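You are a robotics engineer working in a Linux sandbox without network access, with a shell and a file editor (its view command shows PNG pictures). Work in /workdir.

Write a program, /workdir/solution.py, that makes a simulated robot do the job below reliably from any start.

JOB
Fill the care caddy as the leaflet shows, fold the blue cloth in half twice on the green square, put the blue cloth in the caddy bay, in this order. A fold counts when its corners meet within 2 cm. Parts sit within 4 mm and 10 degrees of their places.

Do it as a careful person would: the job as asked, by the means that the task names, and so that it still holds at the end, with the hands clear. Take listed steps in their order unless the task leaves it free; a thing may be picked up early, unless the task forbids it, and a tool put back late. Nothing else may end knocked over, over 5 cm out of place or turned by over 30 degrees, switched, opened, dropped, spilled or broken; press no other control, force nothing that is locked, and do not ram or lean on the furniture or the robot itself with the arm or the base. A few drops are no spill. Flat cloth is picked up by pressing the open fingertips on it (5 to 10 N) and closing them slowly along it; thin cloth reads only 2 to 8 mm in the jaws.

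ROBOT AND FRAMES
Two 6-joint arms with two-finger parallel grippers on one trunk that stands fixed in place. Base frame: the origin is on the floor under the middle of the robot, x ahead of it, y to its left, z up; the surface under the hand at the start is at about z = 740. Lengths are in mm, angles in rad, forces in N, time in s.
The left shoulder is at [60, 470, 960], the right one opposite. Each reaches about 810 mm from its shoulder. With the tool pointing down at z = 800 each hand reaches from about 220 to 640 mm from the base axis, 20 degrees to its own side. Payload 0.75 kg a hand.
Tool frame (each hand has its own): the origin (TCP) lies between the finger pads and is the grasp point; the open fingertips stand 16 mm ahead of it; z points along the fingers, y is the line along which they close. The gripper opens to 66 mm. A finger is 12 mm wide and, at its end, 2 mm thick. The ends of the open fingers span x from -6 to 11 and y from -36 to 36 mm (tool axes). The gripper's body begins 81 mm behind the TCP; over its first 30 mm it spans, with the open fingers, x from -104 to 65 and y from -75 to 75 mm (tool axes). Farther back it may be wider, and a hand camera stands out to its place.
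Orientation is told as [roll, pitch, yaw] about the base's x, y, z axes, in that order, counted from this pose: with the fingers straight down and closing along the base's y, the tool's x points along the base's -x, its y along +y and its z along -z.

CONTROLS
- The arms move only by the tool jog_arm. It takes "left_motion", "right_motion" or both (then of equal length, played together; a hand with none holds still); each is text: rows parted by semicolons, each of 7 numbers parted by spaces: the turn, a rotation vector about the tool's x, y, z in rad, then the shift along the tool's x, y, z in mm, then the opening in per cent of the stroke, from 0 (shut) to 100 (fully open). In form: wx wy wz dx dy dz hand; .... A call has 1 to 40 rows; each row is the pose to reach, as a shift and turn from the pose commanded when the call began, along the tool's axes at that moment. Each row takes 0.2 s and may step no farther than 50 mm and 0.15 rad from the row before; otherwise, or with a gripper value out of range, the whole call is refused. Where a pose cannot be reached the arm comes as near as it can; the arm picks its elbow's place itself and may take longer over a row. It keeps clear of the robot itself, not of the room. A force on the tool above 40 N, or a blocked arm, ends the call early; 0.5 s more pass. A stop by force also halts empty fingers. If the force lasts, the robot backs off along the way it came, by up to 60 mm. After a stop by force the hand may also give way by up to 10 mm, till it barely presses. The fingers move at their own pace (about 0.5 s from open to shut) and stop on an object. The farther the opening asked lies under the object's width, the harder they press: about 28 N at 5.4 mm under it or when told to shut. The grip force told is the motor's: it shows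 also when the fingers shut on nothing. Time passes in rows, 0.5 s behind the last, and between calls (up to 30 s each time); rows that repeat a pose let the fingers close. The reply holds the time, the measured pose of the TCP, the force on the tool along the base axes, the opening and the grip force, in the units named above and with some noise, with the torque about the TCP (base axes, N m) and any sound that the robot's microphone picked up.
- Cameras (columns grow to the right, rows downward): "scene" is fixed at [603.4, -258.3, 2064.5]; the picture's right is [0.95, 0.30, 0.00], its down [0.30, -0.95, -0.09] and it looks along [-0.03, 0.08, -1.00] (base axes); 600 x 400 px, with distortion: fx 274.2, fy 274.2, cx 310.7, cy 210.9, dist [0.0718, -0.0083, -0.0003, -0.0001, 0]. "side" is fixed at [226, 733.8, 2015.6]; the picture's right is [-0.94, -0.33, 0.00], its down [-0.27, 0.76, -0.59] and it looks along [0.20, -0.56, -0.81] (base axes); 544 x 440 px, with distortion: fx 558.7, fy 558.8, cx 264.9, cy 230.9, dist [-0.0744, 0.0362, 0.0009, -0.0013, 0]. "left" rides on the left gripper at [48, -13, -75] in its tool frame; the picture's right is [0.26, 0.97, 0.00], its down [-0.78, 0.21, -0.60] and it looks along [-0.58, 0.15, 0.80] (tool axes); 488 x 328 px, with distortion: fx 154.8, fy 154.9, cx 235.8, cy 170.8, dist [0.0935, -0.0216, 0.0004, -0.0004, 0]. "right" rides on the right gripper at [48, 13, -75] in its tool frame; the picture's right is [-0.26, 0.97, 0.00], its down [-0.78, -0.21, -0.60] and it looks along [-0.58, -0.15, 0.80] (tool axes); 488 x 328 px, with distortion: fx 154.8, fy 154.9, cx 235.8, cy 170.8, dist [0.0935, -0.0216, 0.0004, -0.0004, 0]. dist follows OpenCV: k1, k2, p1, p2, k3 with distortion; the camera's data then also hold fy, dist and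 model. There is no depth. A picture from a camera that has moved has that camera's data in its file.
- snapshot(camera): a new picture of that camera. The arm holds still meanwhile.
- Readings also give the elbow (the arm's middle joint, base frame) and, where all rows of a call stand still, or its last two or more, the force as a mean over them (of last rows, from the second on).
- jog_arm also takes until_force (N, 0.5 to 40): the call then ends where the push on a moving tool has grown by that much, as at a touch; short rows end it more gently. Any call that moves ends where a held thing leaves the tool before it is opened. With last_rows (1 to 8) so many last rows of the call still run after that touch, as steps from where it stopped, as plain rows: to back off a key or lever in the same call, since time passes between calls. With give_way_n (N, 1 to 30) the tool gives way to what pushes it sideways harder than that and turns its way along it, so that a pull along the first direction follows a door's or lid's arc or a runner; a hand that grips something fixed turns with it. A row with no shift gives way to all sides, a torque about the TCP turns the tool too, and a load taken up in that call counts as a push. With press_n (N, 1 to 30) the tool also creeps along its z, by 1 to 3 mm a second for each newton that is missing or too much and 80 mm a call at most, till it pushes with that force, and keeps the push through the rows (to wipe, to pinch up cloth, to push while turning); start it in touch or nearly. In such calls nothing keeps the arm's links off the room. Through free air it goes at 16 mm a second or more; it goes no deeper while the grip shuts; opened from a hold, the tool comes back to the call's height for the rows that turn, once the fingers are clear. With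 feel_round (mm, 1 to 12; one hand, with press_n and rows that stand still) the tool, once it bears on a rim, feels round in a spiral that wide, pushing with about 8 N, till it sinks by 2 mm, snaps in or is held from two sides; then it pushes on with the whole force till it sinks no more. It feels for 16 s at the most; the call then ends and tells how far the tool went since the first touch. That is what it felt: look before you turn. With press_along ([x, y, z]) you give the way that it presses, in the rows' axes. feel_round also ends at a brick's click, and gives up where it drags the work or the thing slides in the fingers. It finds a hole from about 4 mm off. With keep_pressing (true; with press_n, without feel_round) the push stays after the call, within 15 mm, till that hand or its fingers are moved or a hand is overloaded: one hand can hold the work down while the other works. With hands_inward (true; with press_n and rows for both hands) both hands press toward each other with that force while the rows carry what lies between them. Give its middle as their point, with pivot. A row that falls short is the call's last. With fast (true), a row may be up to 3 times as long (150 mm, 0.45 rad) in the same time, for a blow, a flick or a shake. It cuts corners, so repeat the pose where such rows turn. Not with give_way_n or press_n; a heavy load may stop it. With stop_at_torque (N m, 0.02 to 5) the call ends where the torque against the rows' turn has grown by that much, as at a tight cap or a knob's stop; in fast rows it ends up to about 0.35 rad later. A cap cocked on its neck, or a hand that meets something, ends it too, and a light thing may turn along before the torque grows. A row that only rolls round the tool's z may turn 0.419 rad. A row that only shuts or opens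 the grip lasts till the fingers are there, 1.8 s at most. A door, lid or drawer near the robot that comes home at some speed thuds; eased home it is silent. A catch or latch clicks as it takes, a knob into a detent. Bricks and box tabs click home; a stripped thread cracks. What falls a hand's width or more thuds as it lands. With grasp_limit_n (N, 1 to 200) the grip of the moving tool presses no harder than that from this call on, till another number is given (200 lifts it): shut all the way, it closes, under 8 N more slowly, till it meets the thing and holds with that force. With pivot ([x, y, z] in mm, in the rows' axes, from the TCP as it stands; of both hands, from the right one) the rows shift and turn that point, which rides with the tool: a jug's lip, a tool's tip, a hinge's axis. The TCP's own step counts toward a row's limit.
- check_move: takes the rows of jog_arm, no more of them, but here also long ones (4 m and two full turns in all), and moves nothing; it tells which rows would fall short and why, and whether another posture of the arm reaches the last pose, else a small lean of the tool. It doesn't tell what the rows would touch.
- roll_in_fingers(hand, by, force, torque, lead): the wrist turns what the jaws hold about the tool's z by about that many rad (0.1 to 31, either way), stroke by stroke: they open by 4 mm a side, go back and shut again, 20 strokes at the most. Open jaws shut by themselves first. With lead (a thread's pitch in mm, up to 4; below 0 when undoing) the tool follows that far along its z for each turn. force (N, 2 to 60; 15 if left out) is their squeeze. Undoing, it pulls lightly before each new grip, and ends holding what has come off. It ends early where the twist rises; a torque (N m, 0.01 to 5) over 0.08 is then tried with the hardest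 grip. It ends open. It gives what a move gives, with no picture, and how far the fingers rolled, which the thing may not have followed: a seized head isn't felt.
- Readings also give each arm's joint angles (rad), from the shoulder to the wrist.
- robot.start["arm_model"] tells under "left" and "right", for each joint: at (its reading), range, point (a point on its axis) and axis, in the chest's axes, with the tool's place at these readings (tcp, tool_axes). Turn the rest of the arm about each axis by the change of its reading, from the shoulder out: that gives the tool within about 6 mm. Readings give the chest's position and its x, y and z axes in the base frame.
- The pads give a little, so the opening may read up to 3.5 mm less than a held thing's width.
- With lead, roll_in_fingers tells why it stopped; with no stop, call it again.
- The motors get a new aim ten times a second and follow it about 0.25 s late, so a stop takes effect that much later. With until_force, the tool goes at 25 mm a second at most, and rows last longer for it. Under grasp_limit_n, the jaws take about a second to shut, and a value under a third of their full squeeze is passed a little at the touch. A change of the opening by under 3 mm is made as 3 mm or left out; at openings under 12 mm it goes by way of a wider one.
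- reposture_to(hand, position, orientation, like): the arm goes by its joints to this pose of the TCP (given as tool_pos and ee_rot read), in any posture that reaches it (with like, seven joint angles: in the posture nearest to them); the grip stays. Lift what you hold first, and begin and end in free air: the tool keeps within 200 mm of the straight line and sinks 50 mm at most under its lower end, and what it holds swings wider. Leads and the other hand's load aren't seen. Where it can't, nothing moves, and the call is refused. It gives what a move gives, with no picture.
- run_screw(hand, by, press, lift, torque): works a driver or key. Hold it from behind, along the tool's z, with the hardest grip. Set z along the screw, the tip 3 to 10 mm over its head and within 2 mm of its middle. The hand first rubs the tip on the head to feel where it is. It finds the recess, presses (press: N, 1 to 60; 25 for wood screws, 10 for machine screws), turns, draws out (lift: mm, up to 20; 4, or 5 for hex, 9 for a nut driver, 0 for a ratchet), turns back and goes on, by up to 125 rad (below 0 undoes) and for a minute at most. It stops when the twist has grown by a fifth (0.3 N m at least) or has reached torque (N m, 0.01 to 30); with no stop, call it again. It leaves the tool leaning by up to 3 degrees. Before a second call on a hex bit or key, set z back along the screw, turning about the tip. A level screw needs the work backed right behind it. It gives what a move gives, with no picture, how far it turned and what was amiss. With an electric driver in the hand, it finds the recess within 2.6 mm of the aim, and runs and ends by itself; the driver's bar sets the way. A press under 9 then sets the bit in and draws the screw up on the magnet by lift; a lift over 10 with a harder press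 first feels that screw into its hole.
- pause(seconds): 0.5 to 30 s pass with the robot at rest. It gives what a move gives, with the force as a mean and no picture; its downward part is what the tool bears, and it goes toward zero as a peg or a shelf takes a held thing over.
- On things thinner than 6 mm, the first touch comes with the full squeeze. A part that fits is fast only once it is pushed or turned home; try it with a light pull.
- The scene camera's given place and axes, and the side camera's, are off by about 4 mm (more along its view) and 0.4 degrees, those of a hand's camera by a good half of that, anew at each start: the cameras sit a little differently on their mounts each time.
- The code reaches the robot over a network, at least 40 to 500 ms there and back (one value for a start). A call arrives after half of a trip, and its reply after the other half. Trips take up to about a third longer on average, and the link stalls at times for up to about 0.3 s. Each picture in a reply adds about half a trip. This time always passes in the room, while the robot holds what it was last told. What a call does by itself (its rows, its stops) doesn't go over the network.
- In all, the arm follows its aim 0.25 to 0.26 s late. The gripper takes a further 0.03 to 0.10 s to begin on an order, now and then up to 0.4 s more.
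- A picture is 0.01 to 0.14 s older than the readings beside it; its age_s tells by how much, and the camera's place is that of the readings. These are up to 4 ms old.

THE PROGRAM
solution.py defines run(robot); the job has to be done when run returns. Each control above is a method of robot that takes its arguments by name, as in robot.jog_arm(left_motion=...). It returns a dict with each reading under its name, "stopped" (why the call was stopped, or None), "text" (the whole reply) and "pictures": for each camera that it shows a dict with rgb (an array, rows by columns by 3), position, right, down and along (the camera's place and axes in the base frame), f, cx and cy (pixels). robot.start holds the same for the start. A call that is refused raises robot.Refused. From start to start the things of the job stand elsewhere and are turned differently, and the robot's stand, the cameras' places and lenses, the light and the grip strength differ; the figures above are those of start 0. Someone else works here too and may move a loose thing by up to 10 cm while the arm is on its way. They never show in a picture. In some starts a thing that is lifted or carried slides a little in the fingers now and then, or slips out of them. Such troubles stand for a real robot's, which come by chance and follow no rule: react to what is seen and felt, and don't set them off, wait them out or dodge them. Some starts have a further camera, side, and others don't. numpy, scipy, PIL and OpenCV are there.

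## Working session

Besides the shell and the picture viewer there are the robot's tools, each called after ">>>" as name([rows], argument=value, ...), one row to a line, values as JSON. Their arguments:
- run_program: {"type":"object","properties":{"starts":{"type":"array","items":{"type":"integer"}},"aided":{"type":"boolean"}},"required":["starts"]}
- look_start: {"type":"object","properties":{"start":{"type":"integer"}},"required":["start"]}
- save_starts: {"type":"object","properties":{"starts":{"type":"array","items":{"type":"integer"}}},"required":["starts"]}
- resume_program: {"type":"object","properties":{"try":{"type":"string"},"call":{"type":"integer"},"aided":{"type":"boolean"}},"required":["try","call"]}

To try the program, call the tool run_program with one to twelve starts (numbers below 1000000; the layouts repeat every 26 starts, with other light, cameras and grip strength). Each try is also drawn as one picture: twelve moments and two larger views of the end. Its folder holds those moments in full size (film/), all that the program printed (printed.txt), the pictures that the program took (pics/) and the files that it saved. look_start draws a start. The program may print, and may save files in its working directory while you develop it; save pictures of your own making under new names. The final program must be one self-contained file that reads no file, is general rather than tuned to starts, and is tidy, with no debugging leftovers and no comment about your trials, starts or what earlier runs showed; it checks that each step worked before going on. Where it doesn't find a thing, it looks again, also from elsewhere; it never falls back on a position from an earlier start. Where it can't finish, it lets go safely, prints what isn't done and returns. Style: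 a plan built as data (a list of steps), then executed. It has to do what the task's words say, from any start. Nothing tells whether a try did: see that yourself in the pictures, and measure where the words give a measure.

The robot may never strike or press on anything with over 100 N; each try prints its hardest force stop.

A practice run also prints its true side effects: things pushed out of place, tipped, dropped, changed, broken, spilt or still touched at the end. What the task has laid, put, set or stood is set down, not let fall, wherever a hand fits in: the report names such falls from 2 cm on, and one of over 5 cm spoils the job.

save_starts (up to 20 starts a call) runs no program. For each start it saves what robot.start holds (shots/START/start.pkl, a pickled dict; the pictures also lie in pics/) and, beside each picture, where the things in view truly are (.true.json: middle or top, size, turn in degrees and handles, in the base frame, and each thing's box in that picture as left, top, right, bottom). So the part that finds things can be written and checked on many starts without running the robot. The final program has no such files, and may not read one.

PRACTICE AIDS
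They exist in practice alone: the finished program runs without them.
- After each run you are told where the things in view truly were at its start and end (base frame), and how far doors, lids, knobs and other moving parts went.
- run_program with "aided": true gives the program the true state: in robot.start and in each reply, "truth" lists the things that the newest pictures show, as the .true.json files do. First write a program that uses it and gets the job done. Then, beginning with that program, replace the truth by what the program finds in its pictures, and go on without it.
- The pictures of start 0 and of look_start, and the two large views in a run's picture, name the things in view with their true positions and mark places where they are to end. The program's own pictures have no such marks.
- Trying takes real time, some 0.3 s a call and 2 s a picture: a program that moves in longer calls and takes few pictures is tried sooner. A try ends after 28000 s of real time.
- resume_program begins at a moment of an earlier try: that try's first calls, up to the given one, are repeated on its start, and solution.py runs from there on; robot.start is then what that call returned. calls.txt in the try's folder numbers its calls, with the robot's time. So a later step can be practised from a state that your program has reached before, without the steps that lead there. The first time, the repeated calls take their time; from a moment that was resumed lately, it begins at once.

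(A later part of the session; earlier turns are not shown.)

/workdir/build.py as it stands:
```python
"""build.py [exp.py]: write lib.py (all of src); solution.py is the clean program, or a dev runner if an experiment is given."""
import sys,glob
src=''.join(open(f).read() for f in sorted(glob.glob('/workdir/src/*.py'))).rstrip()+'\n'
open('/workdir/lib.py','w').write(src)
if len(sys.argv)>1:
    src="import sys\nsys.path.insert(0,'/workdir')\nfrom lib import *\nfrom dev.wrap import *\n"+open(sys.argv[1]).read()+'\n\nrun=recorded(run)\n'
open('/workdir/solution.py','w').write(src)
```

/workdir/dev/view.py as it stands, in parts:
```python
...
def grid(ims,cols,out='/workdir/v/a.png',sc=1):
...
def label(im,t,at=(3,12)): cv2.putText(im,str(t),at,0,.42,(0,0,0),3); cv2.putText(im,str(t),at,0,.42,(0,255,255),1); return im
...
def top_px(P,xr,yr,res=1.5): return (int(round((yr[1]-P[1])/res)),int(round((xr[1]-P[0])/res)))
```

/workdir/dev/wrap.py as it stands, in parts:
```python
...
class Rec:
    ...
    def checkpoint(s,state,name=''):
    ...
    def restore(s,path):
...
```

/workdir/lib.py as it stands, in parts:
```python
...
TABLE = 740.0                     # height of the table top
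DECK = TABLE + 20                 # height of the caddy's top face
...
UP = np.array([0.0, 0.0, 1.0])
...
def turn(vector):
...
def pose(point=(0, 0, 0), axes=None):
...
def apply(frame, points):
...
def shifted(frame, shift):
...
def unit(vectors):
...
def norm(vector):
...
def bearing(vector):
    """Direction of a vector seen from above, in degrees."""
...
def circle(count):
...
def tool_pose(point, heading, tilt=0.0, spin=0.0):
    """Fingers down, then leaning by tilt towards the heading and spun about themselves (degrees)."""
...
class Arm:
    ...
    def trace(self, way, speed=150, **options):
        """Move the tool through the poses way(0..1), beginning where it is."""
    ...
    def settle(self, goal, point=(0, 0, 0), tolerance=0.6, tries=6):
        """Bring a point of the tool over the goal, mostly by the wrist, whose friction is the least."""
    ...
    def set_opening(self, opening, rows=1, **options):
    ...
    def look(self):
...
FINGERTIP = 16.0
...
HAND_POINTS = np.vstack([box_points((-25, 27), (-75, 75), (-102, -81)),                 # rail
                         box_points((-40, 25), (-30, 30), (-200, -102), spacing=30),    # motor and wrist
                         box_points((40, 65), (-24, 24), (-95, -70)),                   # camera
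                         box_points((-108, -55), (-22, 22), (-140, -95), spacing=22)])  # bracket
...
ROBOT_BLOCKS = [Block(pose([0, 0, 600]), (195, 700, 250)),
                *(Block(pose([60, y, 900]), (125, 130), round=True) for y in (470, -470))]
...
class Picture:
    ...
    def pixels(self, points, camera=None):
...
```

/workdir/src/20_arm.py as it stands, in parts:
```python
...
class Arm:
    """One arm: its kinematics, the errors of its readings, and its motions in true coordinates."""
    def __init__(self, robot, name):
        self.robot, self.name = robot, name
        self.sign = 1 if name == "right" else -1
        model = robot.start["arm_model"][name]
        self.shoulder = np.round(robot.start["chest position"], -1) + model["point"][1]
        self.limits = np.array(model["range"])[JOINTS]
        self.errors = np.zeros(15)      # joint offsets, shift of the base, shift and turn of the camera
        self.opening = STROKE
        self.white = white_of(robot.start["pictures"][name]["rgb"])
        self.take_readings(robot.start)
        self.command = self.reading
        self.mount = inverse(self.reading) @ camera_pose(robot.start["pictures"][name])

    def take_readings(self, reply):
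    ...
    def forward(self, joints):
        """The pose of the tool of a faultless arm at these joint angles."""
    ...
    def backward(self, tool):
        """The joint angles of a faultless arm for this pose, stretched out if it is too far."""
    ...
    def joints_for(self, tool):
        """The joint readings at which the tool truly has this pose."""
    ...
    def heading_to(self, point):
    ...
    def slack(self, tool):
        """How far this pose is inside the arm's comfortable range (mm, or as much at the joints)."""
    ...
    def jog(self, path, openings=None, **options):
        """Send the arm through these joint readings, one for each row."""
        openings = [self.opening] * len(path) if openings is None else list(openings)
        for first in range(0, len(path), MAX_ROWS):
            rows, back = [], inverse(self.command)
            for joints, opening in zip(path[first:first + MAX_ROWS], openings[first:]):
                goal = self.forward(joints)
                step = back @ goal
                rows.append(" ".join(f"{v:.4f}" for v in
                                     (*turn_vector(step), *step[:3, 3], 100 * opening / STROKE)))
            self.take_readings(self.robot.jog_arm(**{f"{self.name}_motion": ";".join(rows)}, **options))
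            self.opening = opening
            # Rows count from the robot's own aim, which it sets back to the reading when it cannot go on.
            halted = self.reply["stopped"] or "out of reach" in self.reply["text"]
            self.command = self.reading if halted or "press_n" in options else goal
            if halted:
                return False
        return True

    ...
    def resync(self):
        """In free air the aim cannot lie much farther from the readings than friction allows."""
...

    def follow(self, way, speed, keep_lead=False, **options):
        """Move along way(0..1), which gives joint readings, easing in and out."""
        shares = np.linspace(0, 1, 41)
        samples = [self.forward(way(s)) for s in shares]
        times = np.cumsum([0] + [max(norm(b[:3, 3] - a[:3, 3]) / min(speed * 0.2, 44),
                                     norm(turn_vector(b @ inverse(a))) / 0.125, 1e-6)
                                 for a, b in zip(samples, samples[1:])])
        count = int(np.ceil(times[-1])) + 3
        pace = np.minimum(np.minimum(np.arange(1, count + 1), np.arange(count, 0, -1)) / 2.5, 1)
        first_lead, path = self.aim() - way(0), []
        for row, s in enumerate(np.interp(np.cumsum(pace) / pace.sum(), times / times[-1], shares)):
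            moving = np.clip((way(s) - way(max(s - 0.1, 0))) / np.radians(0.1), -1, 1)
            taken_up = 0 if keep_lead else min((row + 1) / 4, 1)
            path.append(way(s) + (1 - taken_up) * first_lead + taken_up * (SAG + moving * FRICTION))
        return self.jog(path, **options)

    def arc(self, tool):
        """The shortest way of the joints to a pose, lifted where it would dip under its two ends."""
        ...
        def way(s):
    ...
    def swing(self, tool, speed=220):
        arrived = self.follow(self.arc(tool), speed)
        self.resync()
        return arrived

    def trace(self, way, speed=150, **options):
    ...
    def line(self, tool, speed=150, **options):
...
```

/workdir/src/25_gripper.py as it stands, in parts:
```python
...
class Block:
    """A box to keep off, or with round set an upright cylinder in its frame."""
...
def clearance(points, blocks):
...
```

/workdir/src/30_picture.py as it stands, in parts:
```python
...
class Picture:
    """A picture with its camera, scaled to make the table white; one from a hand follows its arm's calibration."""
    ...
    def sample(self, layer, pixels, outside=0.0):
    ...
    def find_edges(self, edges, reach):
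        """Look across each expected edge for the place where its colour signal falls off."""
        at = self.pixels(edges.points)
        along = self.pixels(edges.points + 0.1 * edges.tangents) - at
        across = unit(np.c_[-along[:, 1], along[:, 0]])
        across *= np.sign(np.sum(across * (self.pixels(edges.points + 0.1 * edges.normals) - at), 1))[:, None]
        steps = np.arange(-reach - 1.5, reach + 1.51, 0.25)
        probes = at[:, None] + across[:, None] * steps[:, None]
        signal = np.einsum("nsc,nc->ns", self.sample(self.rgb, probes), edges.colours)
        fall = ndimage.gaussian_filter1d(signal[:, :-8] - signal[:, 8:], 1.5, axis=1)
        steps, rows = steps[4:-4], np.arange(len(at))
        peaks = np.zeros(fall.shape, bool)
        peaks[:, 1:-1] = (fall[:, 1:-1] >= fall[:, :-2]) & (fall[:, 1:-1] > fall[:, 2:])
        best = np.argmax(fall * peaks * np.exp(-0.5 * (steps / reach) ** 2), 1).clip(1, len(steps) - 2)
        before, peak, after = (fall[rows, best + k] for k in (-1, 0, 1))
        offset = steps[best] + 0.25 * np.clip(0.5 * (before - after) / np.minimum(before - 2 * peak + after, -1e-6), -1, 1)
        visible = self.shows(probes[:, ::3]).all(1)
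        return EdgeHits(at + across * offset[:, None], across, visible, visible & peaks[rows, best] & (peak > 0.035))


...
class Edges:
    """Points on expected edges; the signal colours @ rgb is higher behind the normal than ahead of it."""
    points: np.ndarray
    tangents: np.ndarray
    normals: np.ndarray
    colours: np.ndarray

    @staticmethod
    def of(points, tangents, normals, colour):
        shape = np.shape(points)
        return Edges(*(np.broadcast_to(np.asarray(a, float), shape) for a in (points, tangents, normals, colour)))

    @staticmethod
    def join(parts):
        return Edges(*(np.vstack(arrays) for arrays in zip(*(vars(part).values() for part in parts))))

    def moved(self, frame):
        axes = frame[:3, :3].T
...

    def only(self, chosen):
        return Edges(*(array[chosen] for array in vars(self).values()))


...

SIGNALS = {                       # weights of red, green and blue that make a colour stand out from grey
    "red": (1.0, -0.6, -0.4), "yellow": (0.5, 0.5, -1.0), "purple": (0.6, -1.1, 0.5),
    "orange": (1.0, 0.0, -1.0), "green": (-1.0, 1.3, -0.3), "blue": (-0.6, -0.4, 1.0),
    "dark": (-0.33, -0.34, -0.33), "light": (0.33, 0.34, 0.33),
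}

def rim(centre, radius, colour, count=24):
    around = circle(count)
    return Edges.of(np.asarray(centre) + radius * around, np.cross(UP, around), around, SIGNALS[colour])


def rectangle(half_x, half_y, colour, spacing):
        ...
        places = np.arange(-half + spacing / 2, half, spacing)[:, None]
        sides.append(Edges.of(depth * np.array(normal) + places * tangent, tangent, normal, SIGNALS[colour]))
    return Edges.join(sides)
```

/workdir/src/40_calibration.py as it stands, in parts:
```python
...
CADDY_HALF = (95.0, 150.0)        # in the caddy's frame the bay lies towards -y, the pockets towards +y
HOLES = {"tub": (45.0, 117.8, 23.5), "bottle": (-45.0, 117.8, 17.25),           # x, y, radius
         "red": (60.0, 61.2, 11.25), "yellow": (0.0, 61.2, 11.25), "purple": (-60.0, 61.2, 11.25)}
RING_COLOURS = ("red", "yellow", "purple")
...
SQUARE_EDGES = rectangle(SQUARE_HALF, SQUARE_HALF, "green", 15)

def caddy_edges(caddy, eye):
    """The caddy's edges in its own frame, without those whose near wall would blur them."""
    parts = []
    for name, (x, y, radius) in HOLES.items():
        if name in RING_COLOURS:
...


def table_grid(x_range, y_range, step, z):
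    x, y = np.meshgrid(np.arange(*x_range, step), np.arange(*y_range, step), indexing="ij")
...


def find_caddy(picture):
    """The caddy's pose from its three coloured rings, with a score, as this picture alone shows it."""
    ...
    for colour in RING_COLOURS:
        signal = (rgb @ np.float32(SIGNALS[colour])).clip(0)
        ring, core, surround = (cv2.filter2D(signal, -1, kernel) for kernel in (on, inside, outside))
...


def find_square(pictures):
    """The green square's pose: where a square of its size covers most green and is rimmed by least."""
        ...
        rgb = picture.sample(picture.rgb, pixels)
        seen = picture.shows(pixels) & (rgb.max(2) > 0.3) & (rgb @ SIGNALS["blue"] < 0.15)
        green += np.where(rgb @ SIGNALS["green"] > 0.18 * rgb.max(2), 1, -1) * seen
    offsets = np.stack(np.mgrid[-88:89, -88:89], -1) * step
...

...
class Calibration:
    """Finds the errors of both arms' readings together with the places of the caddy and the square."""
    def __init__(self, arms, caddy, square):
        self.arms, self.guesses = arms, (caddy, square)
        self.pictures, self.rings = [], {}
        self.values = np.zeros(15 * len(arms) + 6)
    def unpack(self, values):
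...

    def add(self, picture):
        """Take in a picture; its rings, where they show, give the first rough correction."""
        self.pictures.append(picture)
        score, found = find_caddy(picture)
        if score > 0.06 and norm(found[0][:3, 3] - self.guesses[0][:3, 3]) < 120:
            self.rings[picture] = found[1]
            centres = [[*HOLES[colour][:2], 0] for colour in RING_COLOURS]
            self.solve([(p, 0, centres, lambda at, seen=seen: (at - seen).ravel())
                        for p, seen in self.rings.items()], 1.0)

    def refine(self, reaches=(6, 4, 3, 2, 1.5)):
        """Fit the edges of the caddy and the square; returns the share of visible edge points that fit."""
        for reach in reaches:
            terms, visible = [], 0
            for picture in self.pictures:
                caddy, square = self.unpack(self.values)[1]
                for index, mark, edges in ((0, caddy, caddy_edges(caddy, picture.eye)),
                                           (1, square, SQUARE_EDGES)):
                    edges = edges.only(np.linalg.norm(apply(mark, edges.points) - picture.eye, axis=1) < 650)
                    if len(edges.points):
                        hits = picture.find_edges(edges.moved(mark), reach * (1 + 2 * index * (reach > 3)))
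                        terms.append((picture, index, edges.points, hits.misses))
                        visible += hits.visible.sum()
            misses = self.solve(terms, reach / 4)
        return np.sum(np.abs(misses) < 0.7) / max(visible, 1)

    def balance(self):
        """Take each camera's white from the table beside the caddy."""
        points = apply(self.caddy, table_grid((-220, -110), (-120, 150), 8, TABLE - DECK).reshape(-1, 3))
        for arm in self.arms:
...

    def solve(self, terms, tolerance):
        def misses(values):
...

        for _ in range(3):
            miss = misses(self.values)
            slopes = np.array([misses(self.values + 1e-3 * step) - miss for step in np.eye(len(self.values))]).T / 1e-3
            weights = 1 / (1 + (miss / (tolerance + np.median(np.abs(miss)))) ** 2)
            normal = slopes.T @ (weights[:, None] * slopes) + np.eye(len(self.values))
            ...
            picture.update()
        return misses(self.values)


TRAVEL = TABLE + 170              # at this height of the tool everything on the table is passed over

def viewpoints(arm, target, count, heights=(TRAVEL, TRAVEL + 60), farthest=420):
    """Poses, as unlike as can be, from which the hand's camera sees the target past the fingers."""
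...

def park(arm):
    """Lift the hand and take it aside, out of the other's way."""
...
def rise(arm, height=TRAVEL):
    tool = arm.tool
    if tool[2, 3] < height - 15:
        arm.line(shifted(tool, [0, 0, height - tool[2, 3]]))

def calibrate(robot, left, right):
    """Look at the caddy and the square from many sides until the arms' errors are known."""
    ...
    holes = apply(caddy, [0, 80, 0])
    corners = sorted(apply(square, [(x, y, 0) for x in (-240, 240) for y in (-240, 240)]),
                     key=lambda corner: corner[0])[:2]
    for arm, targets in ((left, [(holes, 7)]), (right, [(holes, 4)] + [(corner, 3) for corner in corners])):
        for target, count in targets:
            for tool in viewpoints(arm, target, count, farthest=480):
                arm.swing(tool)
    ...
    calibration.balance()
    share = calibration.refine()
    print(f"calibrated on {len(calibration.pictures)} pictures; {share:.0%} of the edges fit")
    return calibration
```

View /workdir/v/a.png

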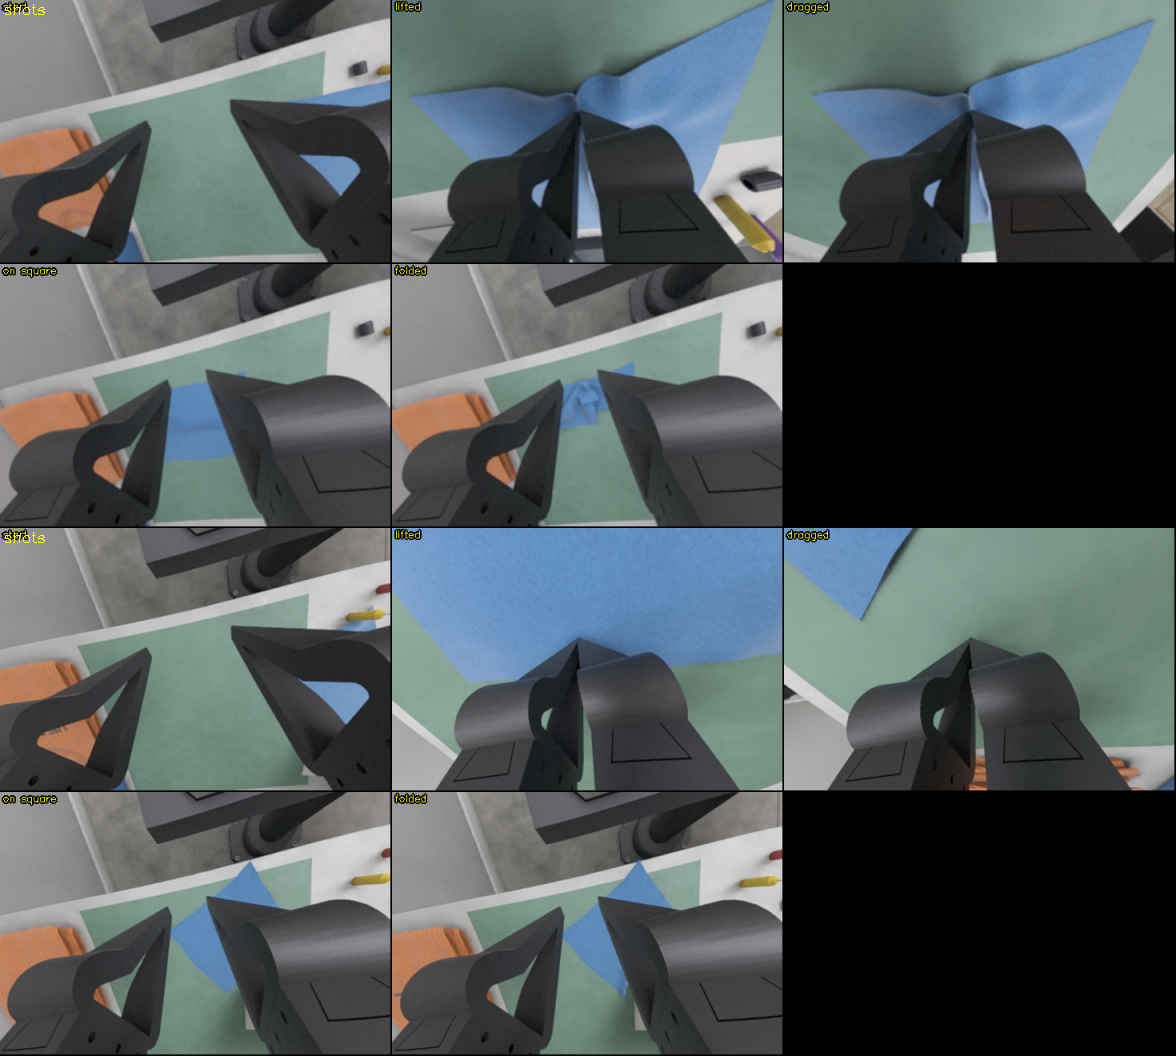

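```bash
cd /workdir; cat > t.py <<'E'
from dev.view import *
import pickle
np.set_printoptions(linewidth=200,suppress=True,precision=1)
st,log=pickle.load(open('runs/007_start18/log.pkl','rb'))
for i in range(39,53):
    n,k,r=log[i]
    if n=='jog_arm': print(i+1,len(k['right_motion'].split(';')),{a:b for a,b in k.items() if a!='right_motion'},r['clock'],r['right_tool_pos'],r['right_contact_force'],r['right_gripper_width'],r['right_finger_force'],k['right_motion'].split(';')[-1][20:])
n,(L,R,cal,off),_,_=pickle.load(open('runs/007_start17/ck_0039.pkl','rb'))
print(np.degrees(R.errors[:6]),R.errors[6:12],len(cal.rings))
ims=[]
for p in cal.pictures[5:]:
    im=bgr(p)
    for m,e in((cal.caddy,caddy_edges(cal.caddy,p.eye)),(cal.square,SQUARE_EDGES)):
        for u in p.pixels(apply(m,e.points)): cv2.circle(im,tuple(np.round(u).astype(int)),0,(0,0,255),-1)
    ims.append(im)
grid(ims,3,sc=.85)
E
python t.py
```

```text
41 11 {} 119.7 [480.5, -331.9, 821.1] [-9.5, -3.9, 3.0] 40.0 0.1 94 -199.0698 245.3258 112.9237 60.6061
42 7 {} 121.8 [481.7, -331.7, 763.2] [2.7, 1.2, 3.8] 40.0 0.1 8 4.4612 -1.4971 62.2162 60.6061
43 12 {'press_n': 7} 125.0 [483.3, -331.4, 757.0] [-0.2, 0.6, 11.7] 40.0 0.6  0.0000 0.0000 0.0000 60.6061
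44 10 {'press_n': 7} 128.6 [484.2, -333.9, 757.1] [-2.4, -1.9, 11.7] 0.0 25.8 00 0.0000 -0.0000 0.0000 0.0000
45 5 {} 130.4 [479.3, -334.3, 766.7] [6.8, 2.0, -9.0] 0.0 25.6 21 -4.5733 0.5776 -26.8878 0.0000
47 26 {} 136.7 [480.0, -695.6, 765.2] [-11.3, 5.9, 2.9] 0.0 25.7 1 -25.7766 -366.9690 17.2555 0.0000
49 5 {} 138.8 [480.2, -695.9, 755.9] [-17.0, 9.2, 19.0] 0.0 25.6 11 -1.3879 0.6423 16.0204 0.0000
50 4 {} 141.0 [482.5, -685.2, 756.8] [3.6, -1.2, 5.2] 29.5 0.0 000 0.0000 0.0000 0.0000 45.4545
51 7 {} 143.2 [480.7, -686.3, 812.6] [-0.3, 0.6, -6.9] 30.0 0.0 3 -1.9757 -3.8614 -68.6848 45.4545
52 10 {} 146.0 [334.8, -568.1, 1009.8] [12.2, -3.2, 0.9] 30.0 0.2  152.9267 118.3535 -189.8919 45.4545
[-0.2 -0.6 -0.8 -1.4 -3.1 -0.1] [-0.1 -1.2 -0.4  1.6 -1.6  1.4] 9
```

View /workdir/v/a.png

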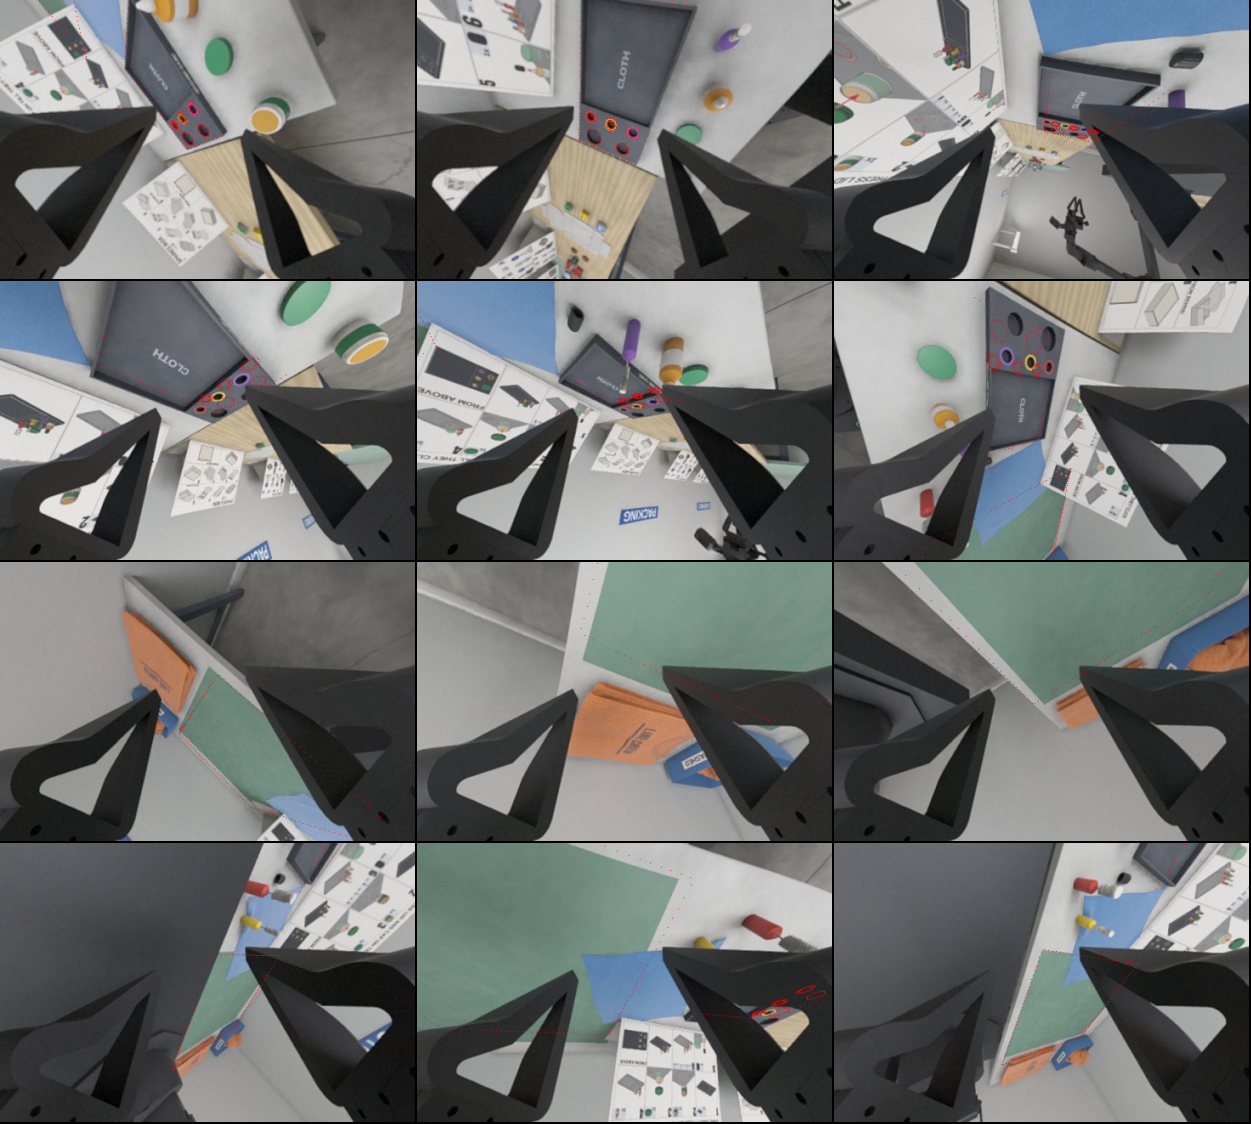

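```bash
cd /workdir; python - <<'E'
s=open('src/30_picture.py').read()
s=s.replace('''        signal = np.einsum("nsc,nc->ns", self.sample(self.rgb, probes), edges.colours)
''','''        signal = np.einsum("nsc,nc->ns", self.sample(self.rgb, probes), edges.colours[:, :3])
        signal = np.maximum(signal + edges.colours[:, 3:], -0.03)
''')
s=s.replace('''        return Edges(*(np.broadcast_to(np.asarray(a, float), shape) for a in (points, tangents, normals, colour)))''',
'''        return Edges(*(np.broadcast_to(np.asarray(a, float), shape) for a in (points, tangents, normals)),
                     np.tile(SIGNALS[colour], (shape[0], 1)))''')
s=s.replace("around, SIGNALS[colour])","around, colour)").replace("normal, SIGNALS[colour]))","normal, colour))")
i=s.index('SIGNALS = {');j=s.index('def rim(')
s=s[:i]+'''SIGNALS = {                       # weights of red, green, blue and one that make a colour stand out from the table
    "red": (1.0, -0.6, -0.4, 0), "yellow": (0.5, 0.5, -1.0, 0), "purple": (0.6, -1.1, 0.5, 0),
    "orange": (1.0, 0.0, -1.0, 0), "green": (-1.0, 1.3, -0.3, 0), "blue": (-0.6, -0.4, 1.0, 0),
    "dark": (-0.33, -0.34, -0.33, 1), "light": (0.33, 0.34, 0.33, 0),
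}


def signal_of(rgb, colour):
    return rgb @ np.float32(SIGNALS[colour][:3]) + SIGNALS[colour][3]


'''+s[j:]
s=s.replace("the signal colours @ rgb is higher behind the normal than ahead of it","each one's colour signal is higher behind its normal than ahead of it")
open('src/30_picture.py','w').write(s)

s=open('src/40_calibration.py').read()
s=s.replace('(rgb @ np.float32(SIGNALS[colour])).clip(0)','signal_of(rgb, colour).clip(0)')
s=s.replace('rgb @ SIGNALS["blue"]','signal_of(rgb, "blue")').replace('rgb @ SIGNALS["green"]','signal_of(rgb, "green")')
s=s.replace('''def caddy_edges(caddy, eye):
    """The caddy's edges in its own frame, without those whose near wall would blur them."""
    parts = []
    for name, (x, y, radius) in HOLES.items():''','''def caddy_edges(caddy, eye, holes=HOLES):
    """The caddy's edges in its own frame, without those whose near wall would blur them."""
    parts = []
    for name, (x, y, radius) in ((name, HOLES[name]) for name in holes):''')
s=s.replace('''def table_grid(''','''def leaflet_block(caddy):
    """The room behind the caddy, where the leaflet leans."""
    foot = caddy @ pose([CADDY_HALF[0] + 20, -100, TABLE - DECK], turn([0, np.radians(27), 0]))
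    return Block(foot @ pose([100, 0, 150]), (100, 380, 150))


def table_grid(''')
i=s.index('    def add(self');j=s.index('    def balance(')
s=s[:i]+'''    def add(self, picture):
        """Take in a picture; its rings, where they show, give the first rough correction."""
        self.pictures.append(picture)
        score, found = find_caddy(picture)
        if score > 0.06 and norm(found[0][:3, 3] - self.guesses[0][:3, 3]) < 120:
            centres = [[*HOLES[colour][:2], 0] for colour in RING_COLOURS]
            self.rings.append((picture, 0, centres, lambda at: 3 * (at - found[1]).ravel()))
            self.solve(self.rings, 3.0)

    def refine(self, reaches=(30, 20, 14, 10, 7, 5, 3.5, 2.5, 1.5)):
        """Fit the edges from coarse to fine; returns for each arm the share of visible edge points that fit."""
        for reach in reaches:
            terms, fitting = [], {arm: [] for arm in self.arms}
            for picture in self.pictures:
                caddy, square = self.unpack(self.values)[1]
                marks = [(1, square, SQUARE_EDGES)]
                if reach < 15:
                    marks.append((0, caddy, caddy_edges(caddy, picture.eye, HOLES if reach < 6 else ())))
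                for index, mark, edges in marks:
                    edges = edges.only(np.linalg.norm(apply(mark, edges.points) - picture.eye, axis=1) < 650)
                    if len(edges.points):
                        hits = picture.find_edges(edges.moved(mark), reach)
                        terms.append((picture, index, edges.points, hits.misses))
                        good = np.sum(np.abs(hits.misses(picture.pixels(apply(mark, edges.points)))) < 0.8)
                        fitting[picture.arm].append((good, hits.visible.sum()))
            self.solve(terms + self.rings * (reach > 3), reach / 4, rounds=2)
        return {arm: good / max(visible, 1) for arm in self.arms for good, visible in [np.sum(fitting[arm], 0)]}

'''+s[j:]
s=s.replace("self.pictures, self.rings = [], {}","self.pictures, self.rings = [], []")
s=s.replace("def solve(self, terms, tolerance):","def solve(self, terms, tolerance, rounds=3):").replace("for _ in range(3):\n            miss","for _ in range(rounds):\n            miss")
s=s.replace("weights = 1 / (1 + (miss / (tolerance + np.median(np.abs(miss)))) ** 2)","weights = 1 / (1 + (miss / (tolerance + np.median(np.abs(miss)))) ** 2) / max(tolerance, 1) ** 2")
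s=s.replace("        return misses(self.values)\n","")
i=s.index('def viewpoints');j=s.index('def park')
s=s[:i]+'''def viewpoints(arm, target, count, blocks):
    """Poses, as unlike as can be, from which the hand's camera looks down on the target past the fingers."""
    options = []
    for swing, tilt, spin, gaze, height in itertools.product(
            (-25, 0, 25), (-20, -5, 10, 25, 40), range(-120, 121, 30), (5, 28), (TRAVEL, TRAVEL + 70)):
        tool = tool_pose((0, 0, 0), arm.heading_to(target) + swing, tilt, spin)
        sight = tool[:3, :3] @ turn([0, -np.radians(gaze), 0])[:, 2]
        eye = apply(tool, arm.mount[:3, 3])
        tool = shifted(tool, target - (target[2] - height - eye[2]) / min(sight[2], -0.01) * sight - eye)
        joints = arm.joints_for(tool)
        if (sight[2] < -0.6 and tool[0, 3] > 290 and arm.slack(tool) > 5 and abs(joints[3]) < 1.25
                and clearance(apply(tool, np.vstack([HAND_POINTS, [0, 0, FINGERTIP]])), blocks) > 45):
            options.append((joints * [4, 2, 2, 2, 1.5, 1], tool))
    chosen = sorted(options, key=lambda option: abs(option[0][3]) + abs(option[0][5]))[:1]
    while 0 < len(chosen) < min(count, len(options)):
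        chosen.append(max(options, key=lambda option: min(norm(option[0] - c[0]) for c in chosen)))
    return [tool for _, tool in sorted(chosen, key=lambda option: option[0][5])]


'''+s[j:]
s=s.replace("for x in (-240, 240) for y in (-240, 240)","for x in (-260, 260) for y in (-260, 260)")
s=s.replace("(right, [(holes, 4)] + [(corner, 3) for corner in corners])","(right, [(apply(caddy, [0, 20, 0]), 4)] + [(corner, 3) for corner in corners])")
s=s.replace("viewpoints(arm, target, count, farthest=480)","viewpoints(arm, target, count, ROBOT_BLOCKS + [leaflet_block(caddy)])")
s=s.replace('''    share = calibration.refine()
    print(f"calibrated on {len(calibration.pictures)} pictures; {share:.0%} of the edges fit")''','''    shares = calibration.refine()
    print(f"calibrated on {len(calibration.pictures)} pictures;",
          ", ".join(f"{share:.0%} of the {arm.name} camera's edges fit" for arm, share in shares.items()))
    calibration.rings = []''')
open('src/40_calibration.py','w').write(s)

s=open('src/20_arm.py').read()
i=s.index('            # Rows count from');j=s.index('    def follow(')
s=s[:i]+'''            # Rows count from the robot's own aim, which it moves untold when it halts or presses.
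            halted = self.reply["stopped"] or "out of reach" in self.reply["text"]
            self.command = self.reading if halted else goal
            if "press_n" in options and not halted:
                self.command = shifted(self.reading, -0.8 * options["press_n"] * UP)
            self.doubt = 1.0 if halted or "press_n" in options else self.doubt
            if halted:
                return False
        return True

    def aim(self):
        return self.backward(self.command)

    def free_move(self, way, speed):
        """A move through free air; how far it ends from its goal tells where the robot's aim has got to."""
        arrived = self.follow(way, speed)
        if arrived:
            self.command = shifted(self.command, self.doubt * (self.reading - self.forward(way(1)))[:3, 3])
            self.doubt = max(self.doubt / (1 + self.doubt), 0.2)
        return arrived

'''+s[j:]
s=s.replace("        self.command = self.reading\n        self.mount","        self.command, self.doubt = self.reading, 0.2\n        self.mount")
s=s.replace('''        arrived = self.follow(self.arc(tool), speed)
        self.resync()
        return arrived
''','''        return self.free_move(self.arc(tool), speed)

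    def lift(self, height, speed=150):
        """Go straight up to a height."""
        tool = self.tool
        return self.free_move(lambda s: self.joints_for(shifted(tool, s * (height - tool[2, 3]) * UP)), speed)
''')
open('src/20_arm.py','w').write(s)
s=open('src/40_calibration.py').read()
s=s.replace('''    tool = arm.tool
    if tool[2, 3] < height - 15:
        arm.line(shifted(tool, [0, 0, height - tool[2, 3]]))''','''    if arm.tool[2, 3] < height - 15:
        arm.lift(height)''')
open('src/40_calibration.py','w').write(s)
E
python build.py exp/cloth1.py
cat > dev/recal.py <<'E'
from dev.view import *
import pickle,sys,time
np.set_printoptions(linewidth=200,suppress=True,precision=1)
def recal(run,n=40):
    st,log=pickle.load(open(f'/workdir/runs/{run}/log.pkl','rb'))
    class Rb: start=st
    A={n:Arm(Rb,n) for n in('left','right')}
    pics=[Picture(d,A.get(n)) for n,d in st['pictures'].items()]
    sc,f=max(map(find_caddy,pics),key=lambda r:r[0]); cal=Calibration(tuple(A.values()),f[0],find_square(pics)); k=0
    for name,kw,r in log:
        if name=='snapshot':
            c=kw['camera']
            if c in A and k<17: cal.add(Picture(r['pictures'][c],A[c])); k+=1
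        else:
            for a in A.values(): a.take_readings(r)
    cal.balance(); t=time.time(); sh=cal.refine()
    print(run,len(cal.rings),[round(v,2) for v in sh.values()],'%.1fs'%(time.time()-t),*[(np.degrees(a.errors[:6]),a.errors[6:12]) for a in A.values()])
    return cal
if __name__=='__main__':
    for r in sys.argv[1:]: recal(r)
E
python -m dev.recal 007_start17 007_start18 007_start24 006_start2 006_start7 006_start16 | sed 's/array//g'
```

```text
007_start17 9 [np.float64(0.72), np.float64(0.73)] 3.0s (([-1.7, -0.3,  0.2,  4.2,  0.1,  2.5]), ([3.6, 2.2, 0.3, 1.8, 0.4, 2.2])) (([ 0. , -0.2,  0.1,  0.8, -2. , -2.5]), ([-1.1, -2.4, -0.5, -1. , -0.1,  0. ]))
007_start18 7 [np.float64(0.78), np.float64(0.66)] 3.1s (([ 0.8, -0.2, -0. , -1.5, -0.4, -8.1]), ([-1.1, -0.1, -1.4, -2. , -0. , -0. ])) (([-1.2, -0.6,  0.4,  2.7,  1.7, -1.6]), ([ 1.2, -0. , -2. ,  2.3, -1.5, -0.6]))
007_start24 6 [np.float64(0.83), np.float64(0.64)] 2.9s (([ 0.6, -0.2,  0. , -1.5, -2.2, -2.6]), ([-2.9,  0.3, -1.5, -1.9, -1.7,  0.3])) (([ 1.3,  0.6, -0.8, -4.8,  0.8, -0.7]), ([ 1.1,  1.6,  0.3,  0.9, -0.7, -0. ]))
006_start2 6 [np.float64(0.69), np.float64(0.71)] 2.9s (([-0.9, -0. ,  0.5,  0.1, -1.2,  0. ]), ([-0.4, -1.3, -0.2, -1.7,  2.1,  1. ])) (([-2. , -1.2,  0.8,  6.5, -1.3,  0.3]), ([-1. , -0.5,  0.6,  1.1, -1.7, -0.3]))
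006_start7 7 [np.float64(0.74), np.float64(0.73)] 2.4s (([-0.8, -0.5,  0.4,  3. ,  0.9,  0.5]), ([ 0.4,  4.1,  0.6,  0.2, -0.4, -0.5])) (([ 0.5,  0.3,  0. , -0.9,  0.1, -1.2]), ([ 0.1, -3.1,  0.5,  0.9,  0.2, -3.7]))
006_start16 7 [np.float64(0.77), np.float64(0.72)] 2.9s (([-0.2, -0.3, -0.3,  0.2, -2.1, -0.5]), ([-0. ,  0.4, -2.1, -1.1,  1.2,  2.3])) (([ 0.1, -0.4,  0.6, -0.4, -4.3,  1. ]), ([-2.6, -1.3, -0.2, -1.5, -1.2, -0.4]))
```

```bash
cd /workdir; cat > dev/clothlib.py <<'E'
from dev.view import *
import pickle
class Lab:
    def __init__(s,robot,ck=None):
        s.robot=robot; s.shots=[]
        if ck:
            s.L,s.R,s.cal,s.off=robot.restore(ck)
            s.L.robot=s.R.robot=robot
        else:
            s.L,s.R=Arm(robot,'left'),Arm(robot,'right'); s.cal=calibrate(robot,s.L,s.R)
            s.off=(s.cal.caddy[:3,3]-robot.truth['care caddy']['centre'])*[1,1,0]
            s.ck('calibrated')
        sq=s.cal.square[:3,3]; s.centre=np.array([max(sq[0]-140,440),min(sq[1]+135,-470),TABLE])
    def ck(s,name): s.robot.checkpoint((s.L,s.R,s.cal,s.off),name)
    def corners(s,tag,look=True,at=None):
        R=s.R
        if look:
            at=s.centre if at is None else at
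            R.opening=66; R.swing(tool_pose([at[0]-30,at[1],1060],0,-5)); p=R.look()
        else: s.robot.snapshot(camera='scene')
        t=s.robot.truth['blue cloth']; c=np.array(t['own_corners'])+s.off
        print(tag,(c-s.centre).round().astype(int).tolist(),'top',t['top_z'],'open',t.get('lies_open'))
        if look:
            xr,yr=(at[0]-190,at[0]+190),(at[1]-190,at[1]+190); im=top(p,xr,yr,1.3)
            for k,q in enumerate(c): cv2.circle(im,top_px(q,xr,yr,1.3),3,(0,0,255),1); label(im,k,tuple(np.add(top_px(q,xr,yr,1.3),5).tolist()))
            s.shots.append((tag,p,im,c))
        return c
    def snap(s,tag):
        p=s.R.look(); s.shots.append((tag,p,cv2.resize(bgr(p)[:,70:400],(293,293),interpolation=cv2.INTER_AREA),np.array(s.robot.truth['blue cloth']['own_corners'])+s.off))
    def best(s,p,closing):
        return min([tool_pose(p,closing-90+k,0) for k in(0,180)],key=lambda T:abs(s.R.joints_for(T)[5]))
    def touch(s,p,closing,opening,force=7):
        R=s.R; T=s.best([p[0],p[1],TABLE+FINGERTIP+9],closing)
        R.opening=opening; R.swing(shifted(T,[0,0,50])); R.line(T,80); R.settle(T[:3,3],tolerance=1.5,tries=2)
        z0=R.tool[2,3]; R.set_opening(opening,12,press_n=force)
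        s.info='slack %.0f z %.1f %.1f f %s'%(R.slack(T),z0,R.tool[2,3],R.force)
        return T
    def pinch(s,p,closing,opening=36,force=7,rows=10):
        R=s.R; T=s.touch(p,closing,opening,force); R.set_opening(0,rows,press_n=force)
        print('  pinch',s.info,'w',R.width,'xy',R.tool[:2,3]-T[:2,3]); return T
    def release(s,opening=25):
        R=s.R; print('  release at',R.tool[:3,3]-s.centre,'w',R.width); R.set_opening(opening,3); R.lift(810,80)
    def slide(s,p,q,closing,opening,turn_by=0,force=5,speed=60):
        R=s.R; T=s.touch(p,closing,opening,force); S=R.tool
        G=pose([q[0],q[1],S[2,3]],turn([0,0,np.radians(turn_by)])@T[:3,:3])
        R.line(G,speed,press_n=force); print('  slide',s.info,'miss',R.tool[:3,3]-G[:3,3],R.force); R.lift(810,80)
    def carry(s,q,height=1.0,end=8,turn_by=0,lean=0):
        R=s.R; S=R.tool; d=(q-S[:3,3])*[1,1,0]; span=norm(d); ax=np.cross(unit(d),UP)
        def way(u):
            h=height*span/2*(1-abs(2*u-1)**1.4)+end*min(1,4*u)
            return pose(S[:3,3]+d*u+UP*h,turn(ax*np.radians(lean)*u)@turn([0,0,np.radians(turn_by)*u])@S[:3,:3])
        R.trace(way,80)
    def save(s):
        grid([label(im,t) for t,p,im,c in s.shots],s.cols if hasattr(s,'cols') else 5,'shots.png'); pickle.dump(s.shots,open('shots.pkl','wb'))
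    def onto_square(s):
        c=s.corners('start',False)
        for k in range(2):
            order=np.argsort(c[:,1]); edge=c[order[:2]].mean(0); mid=c.mean(0); inward=unit((mid-edge)*[1,1,0])
            p=edge+40*inward; q=s.centre+[0,-100,0]
            if k and norm((p-q)[:2])<15 and abs(bearing(inward)-90)<12: break
            s.slide(p,q,bearing(inward)+90,60,90-bearing(inward)); c=s.corners('slid')
        return c
def run_lab(f,ck=None):
    def run(robot):
        lab=Lab(robot,ck)
        try: f(lab)
        finally: lab.save()
    return run
E
cat > exp/cloth2.py <<'E'
from dev.clothlib import *
import os
def main(s):
    R=s.R; start=int(os.getcwd().split('start')[-1]); V={17:1,24:2,18:3}[start]
    c=s.onto_square(); s.ck('on square')
    order=np.argsort(c[:,0]); near=sorted(order[:2],key=lambda k:c[k,1]); far=sorted(order[2:],key=lambda k:c[k,1])
    d=unit((c[near].mean(0)-c[far].mean(0))*[1,1,0]); side=unit((c[far[1]]-c[far[0]])*[1,1,0])
    for k,(a,b) in enumerate(zip(far,near)):
        e=side*(1-2*k)
        if k==0: diag=unit(d+e); along=e
        else: diag=unit((c[[near[0],near[1]]].mean(0)*.5+c[far[0]]*.5-c[a])*[1,1,0]) ; along=unit((c[far[0]]-c[a])*[1,1,0]); diag=turn([0,0,np.radians(-45)])@along
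        if V==1: p=c[a]+30*diag; closing=bearing(diag)+90
        if V==2: p=c[a]+28*diag; closing=bearing(diag)
        if V==3: p=c[a]+25*along+10*unit(np.sqrt(2)*diag-along); closing=bearing(along)
        s.pinch(p,closing); R.lift(R.tool[2,3]+25,60); s.snap('lift')
        s.carry(c[b]+10*e-5*d,.9,-15); s.snap('carried'); s.release(); c=s.corners(f'corner{k}')
    s.ck('folded')
    for a,b in zip(far,near):
        err=(c[b]-c[a])*[1,1,0]; p=c[a]+25*unit((c.mean(0)-d*70-c[a])*[1,1,0])
        s.slide(p,p+err,bearing(d)+90,10,force=3,speed=30); c=s.corners('nudged')
run=run_lab(main)
E
python build.py exp/cloth2.py
```

```text
(no output)
```

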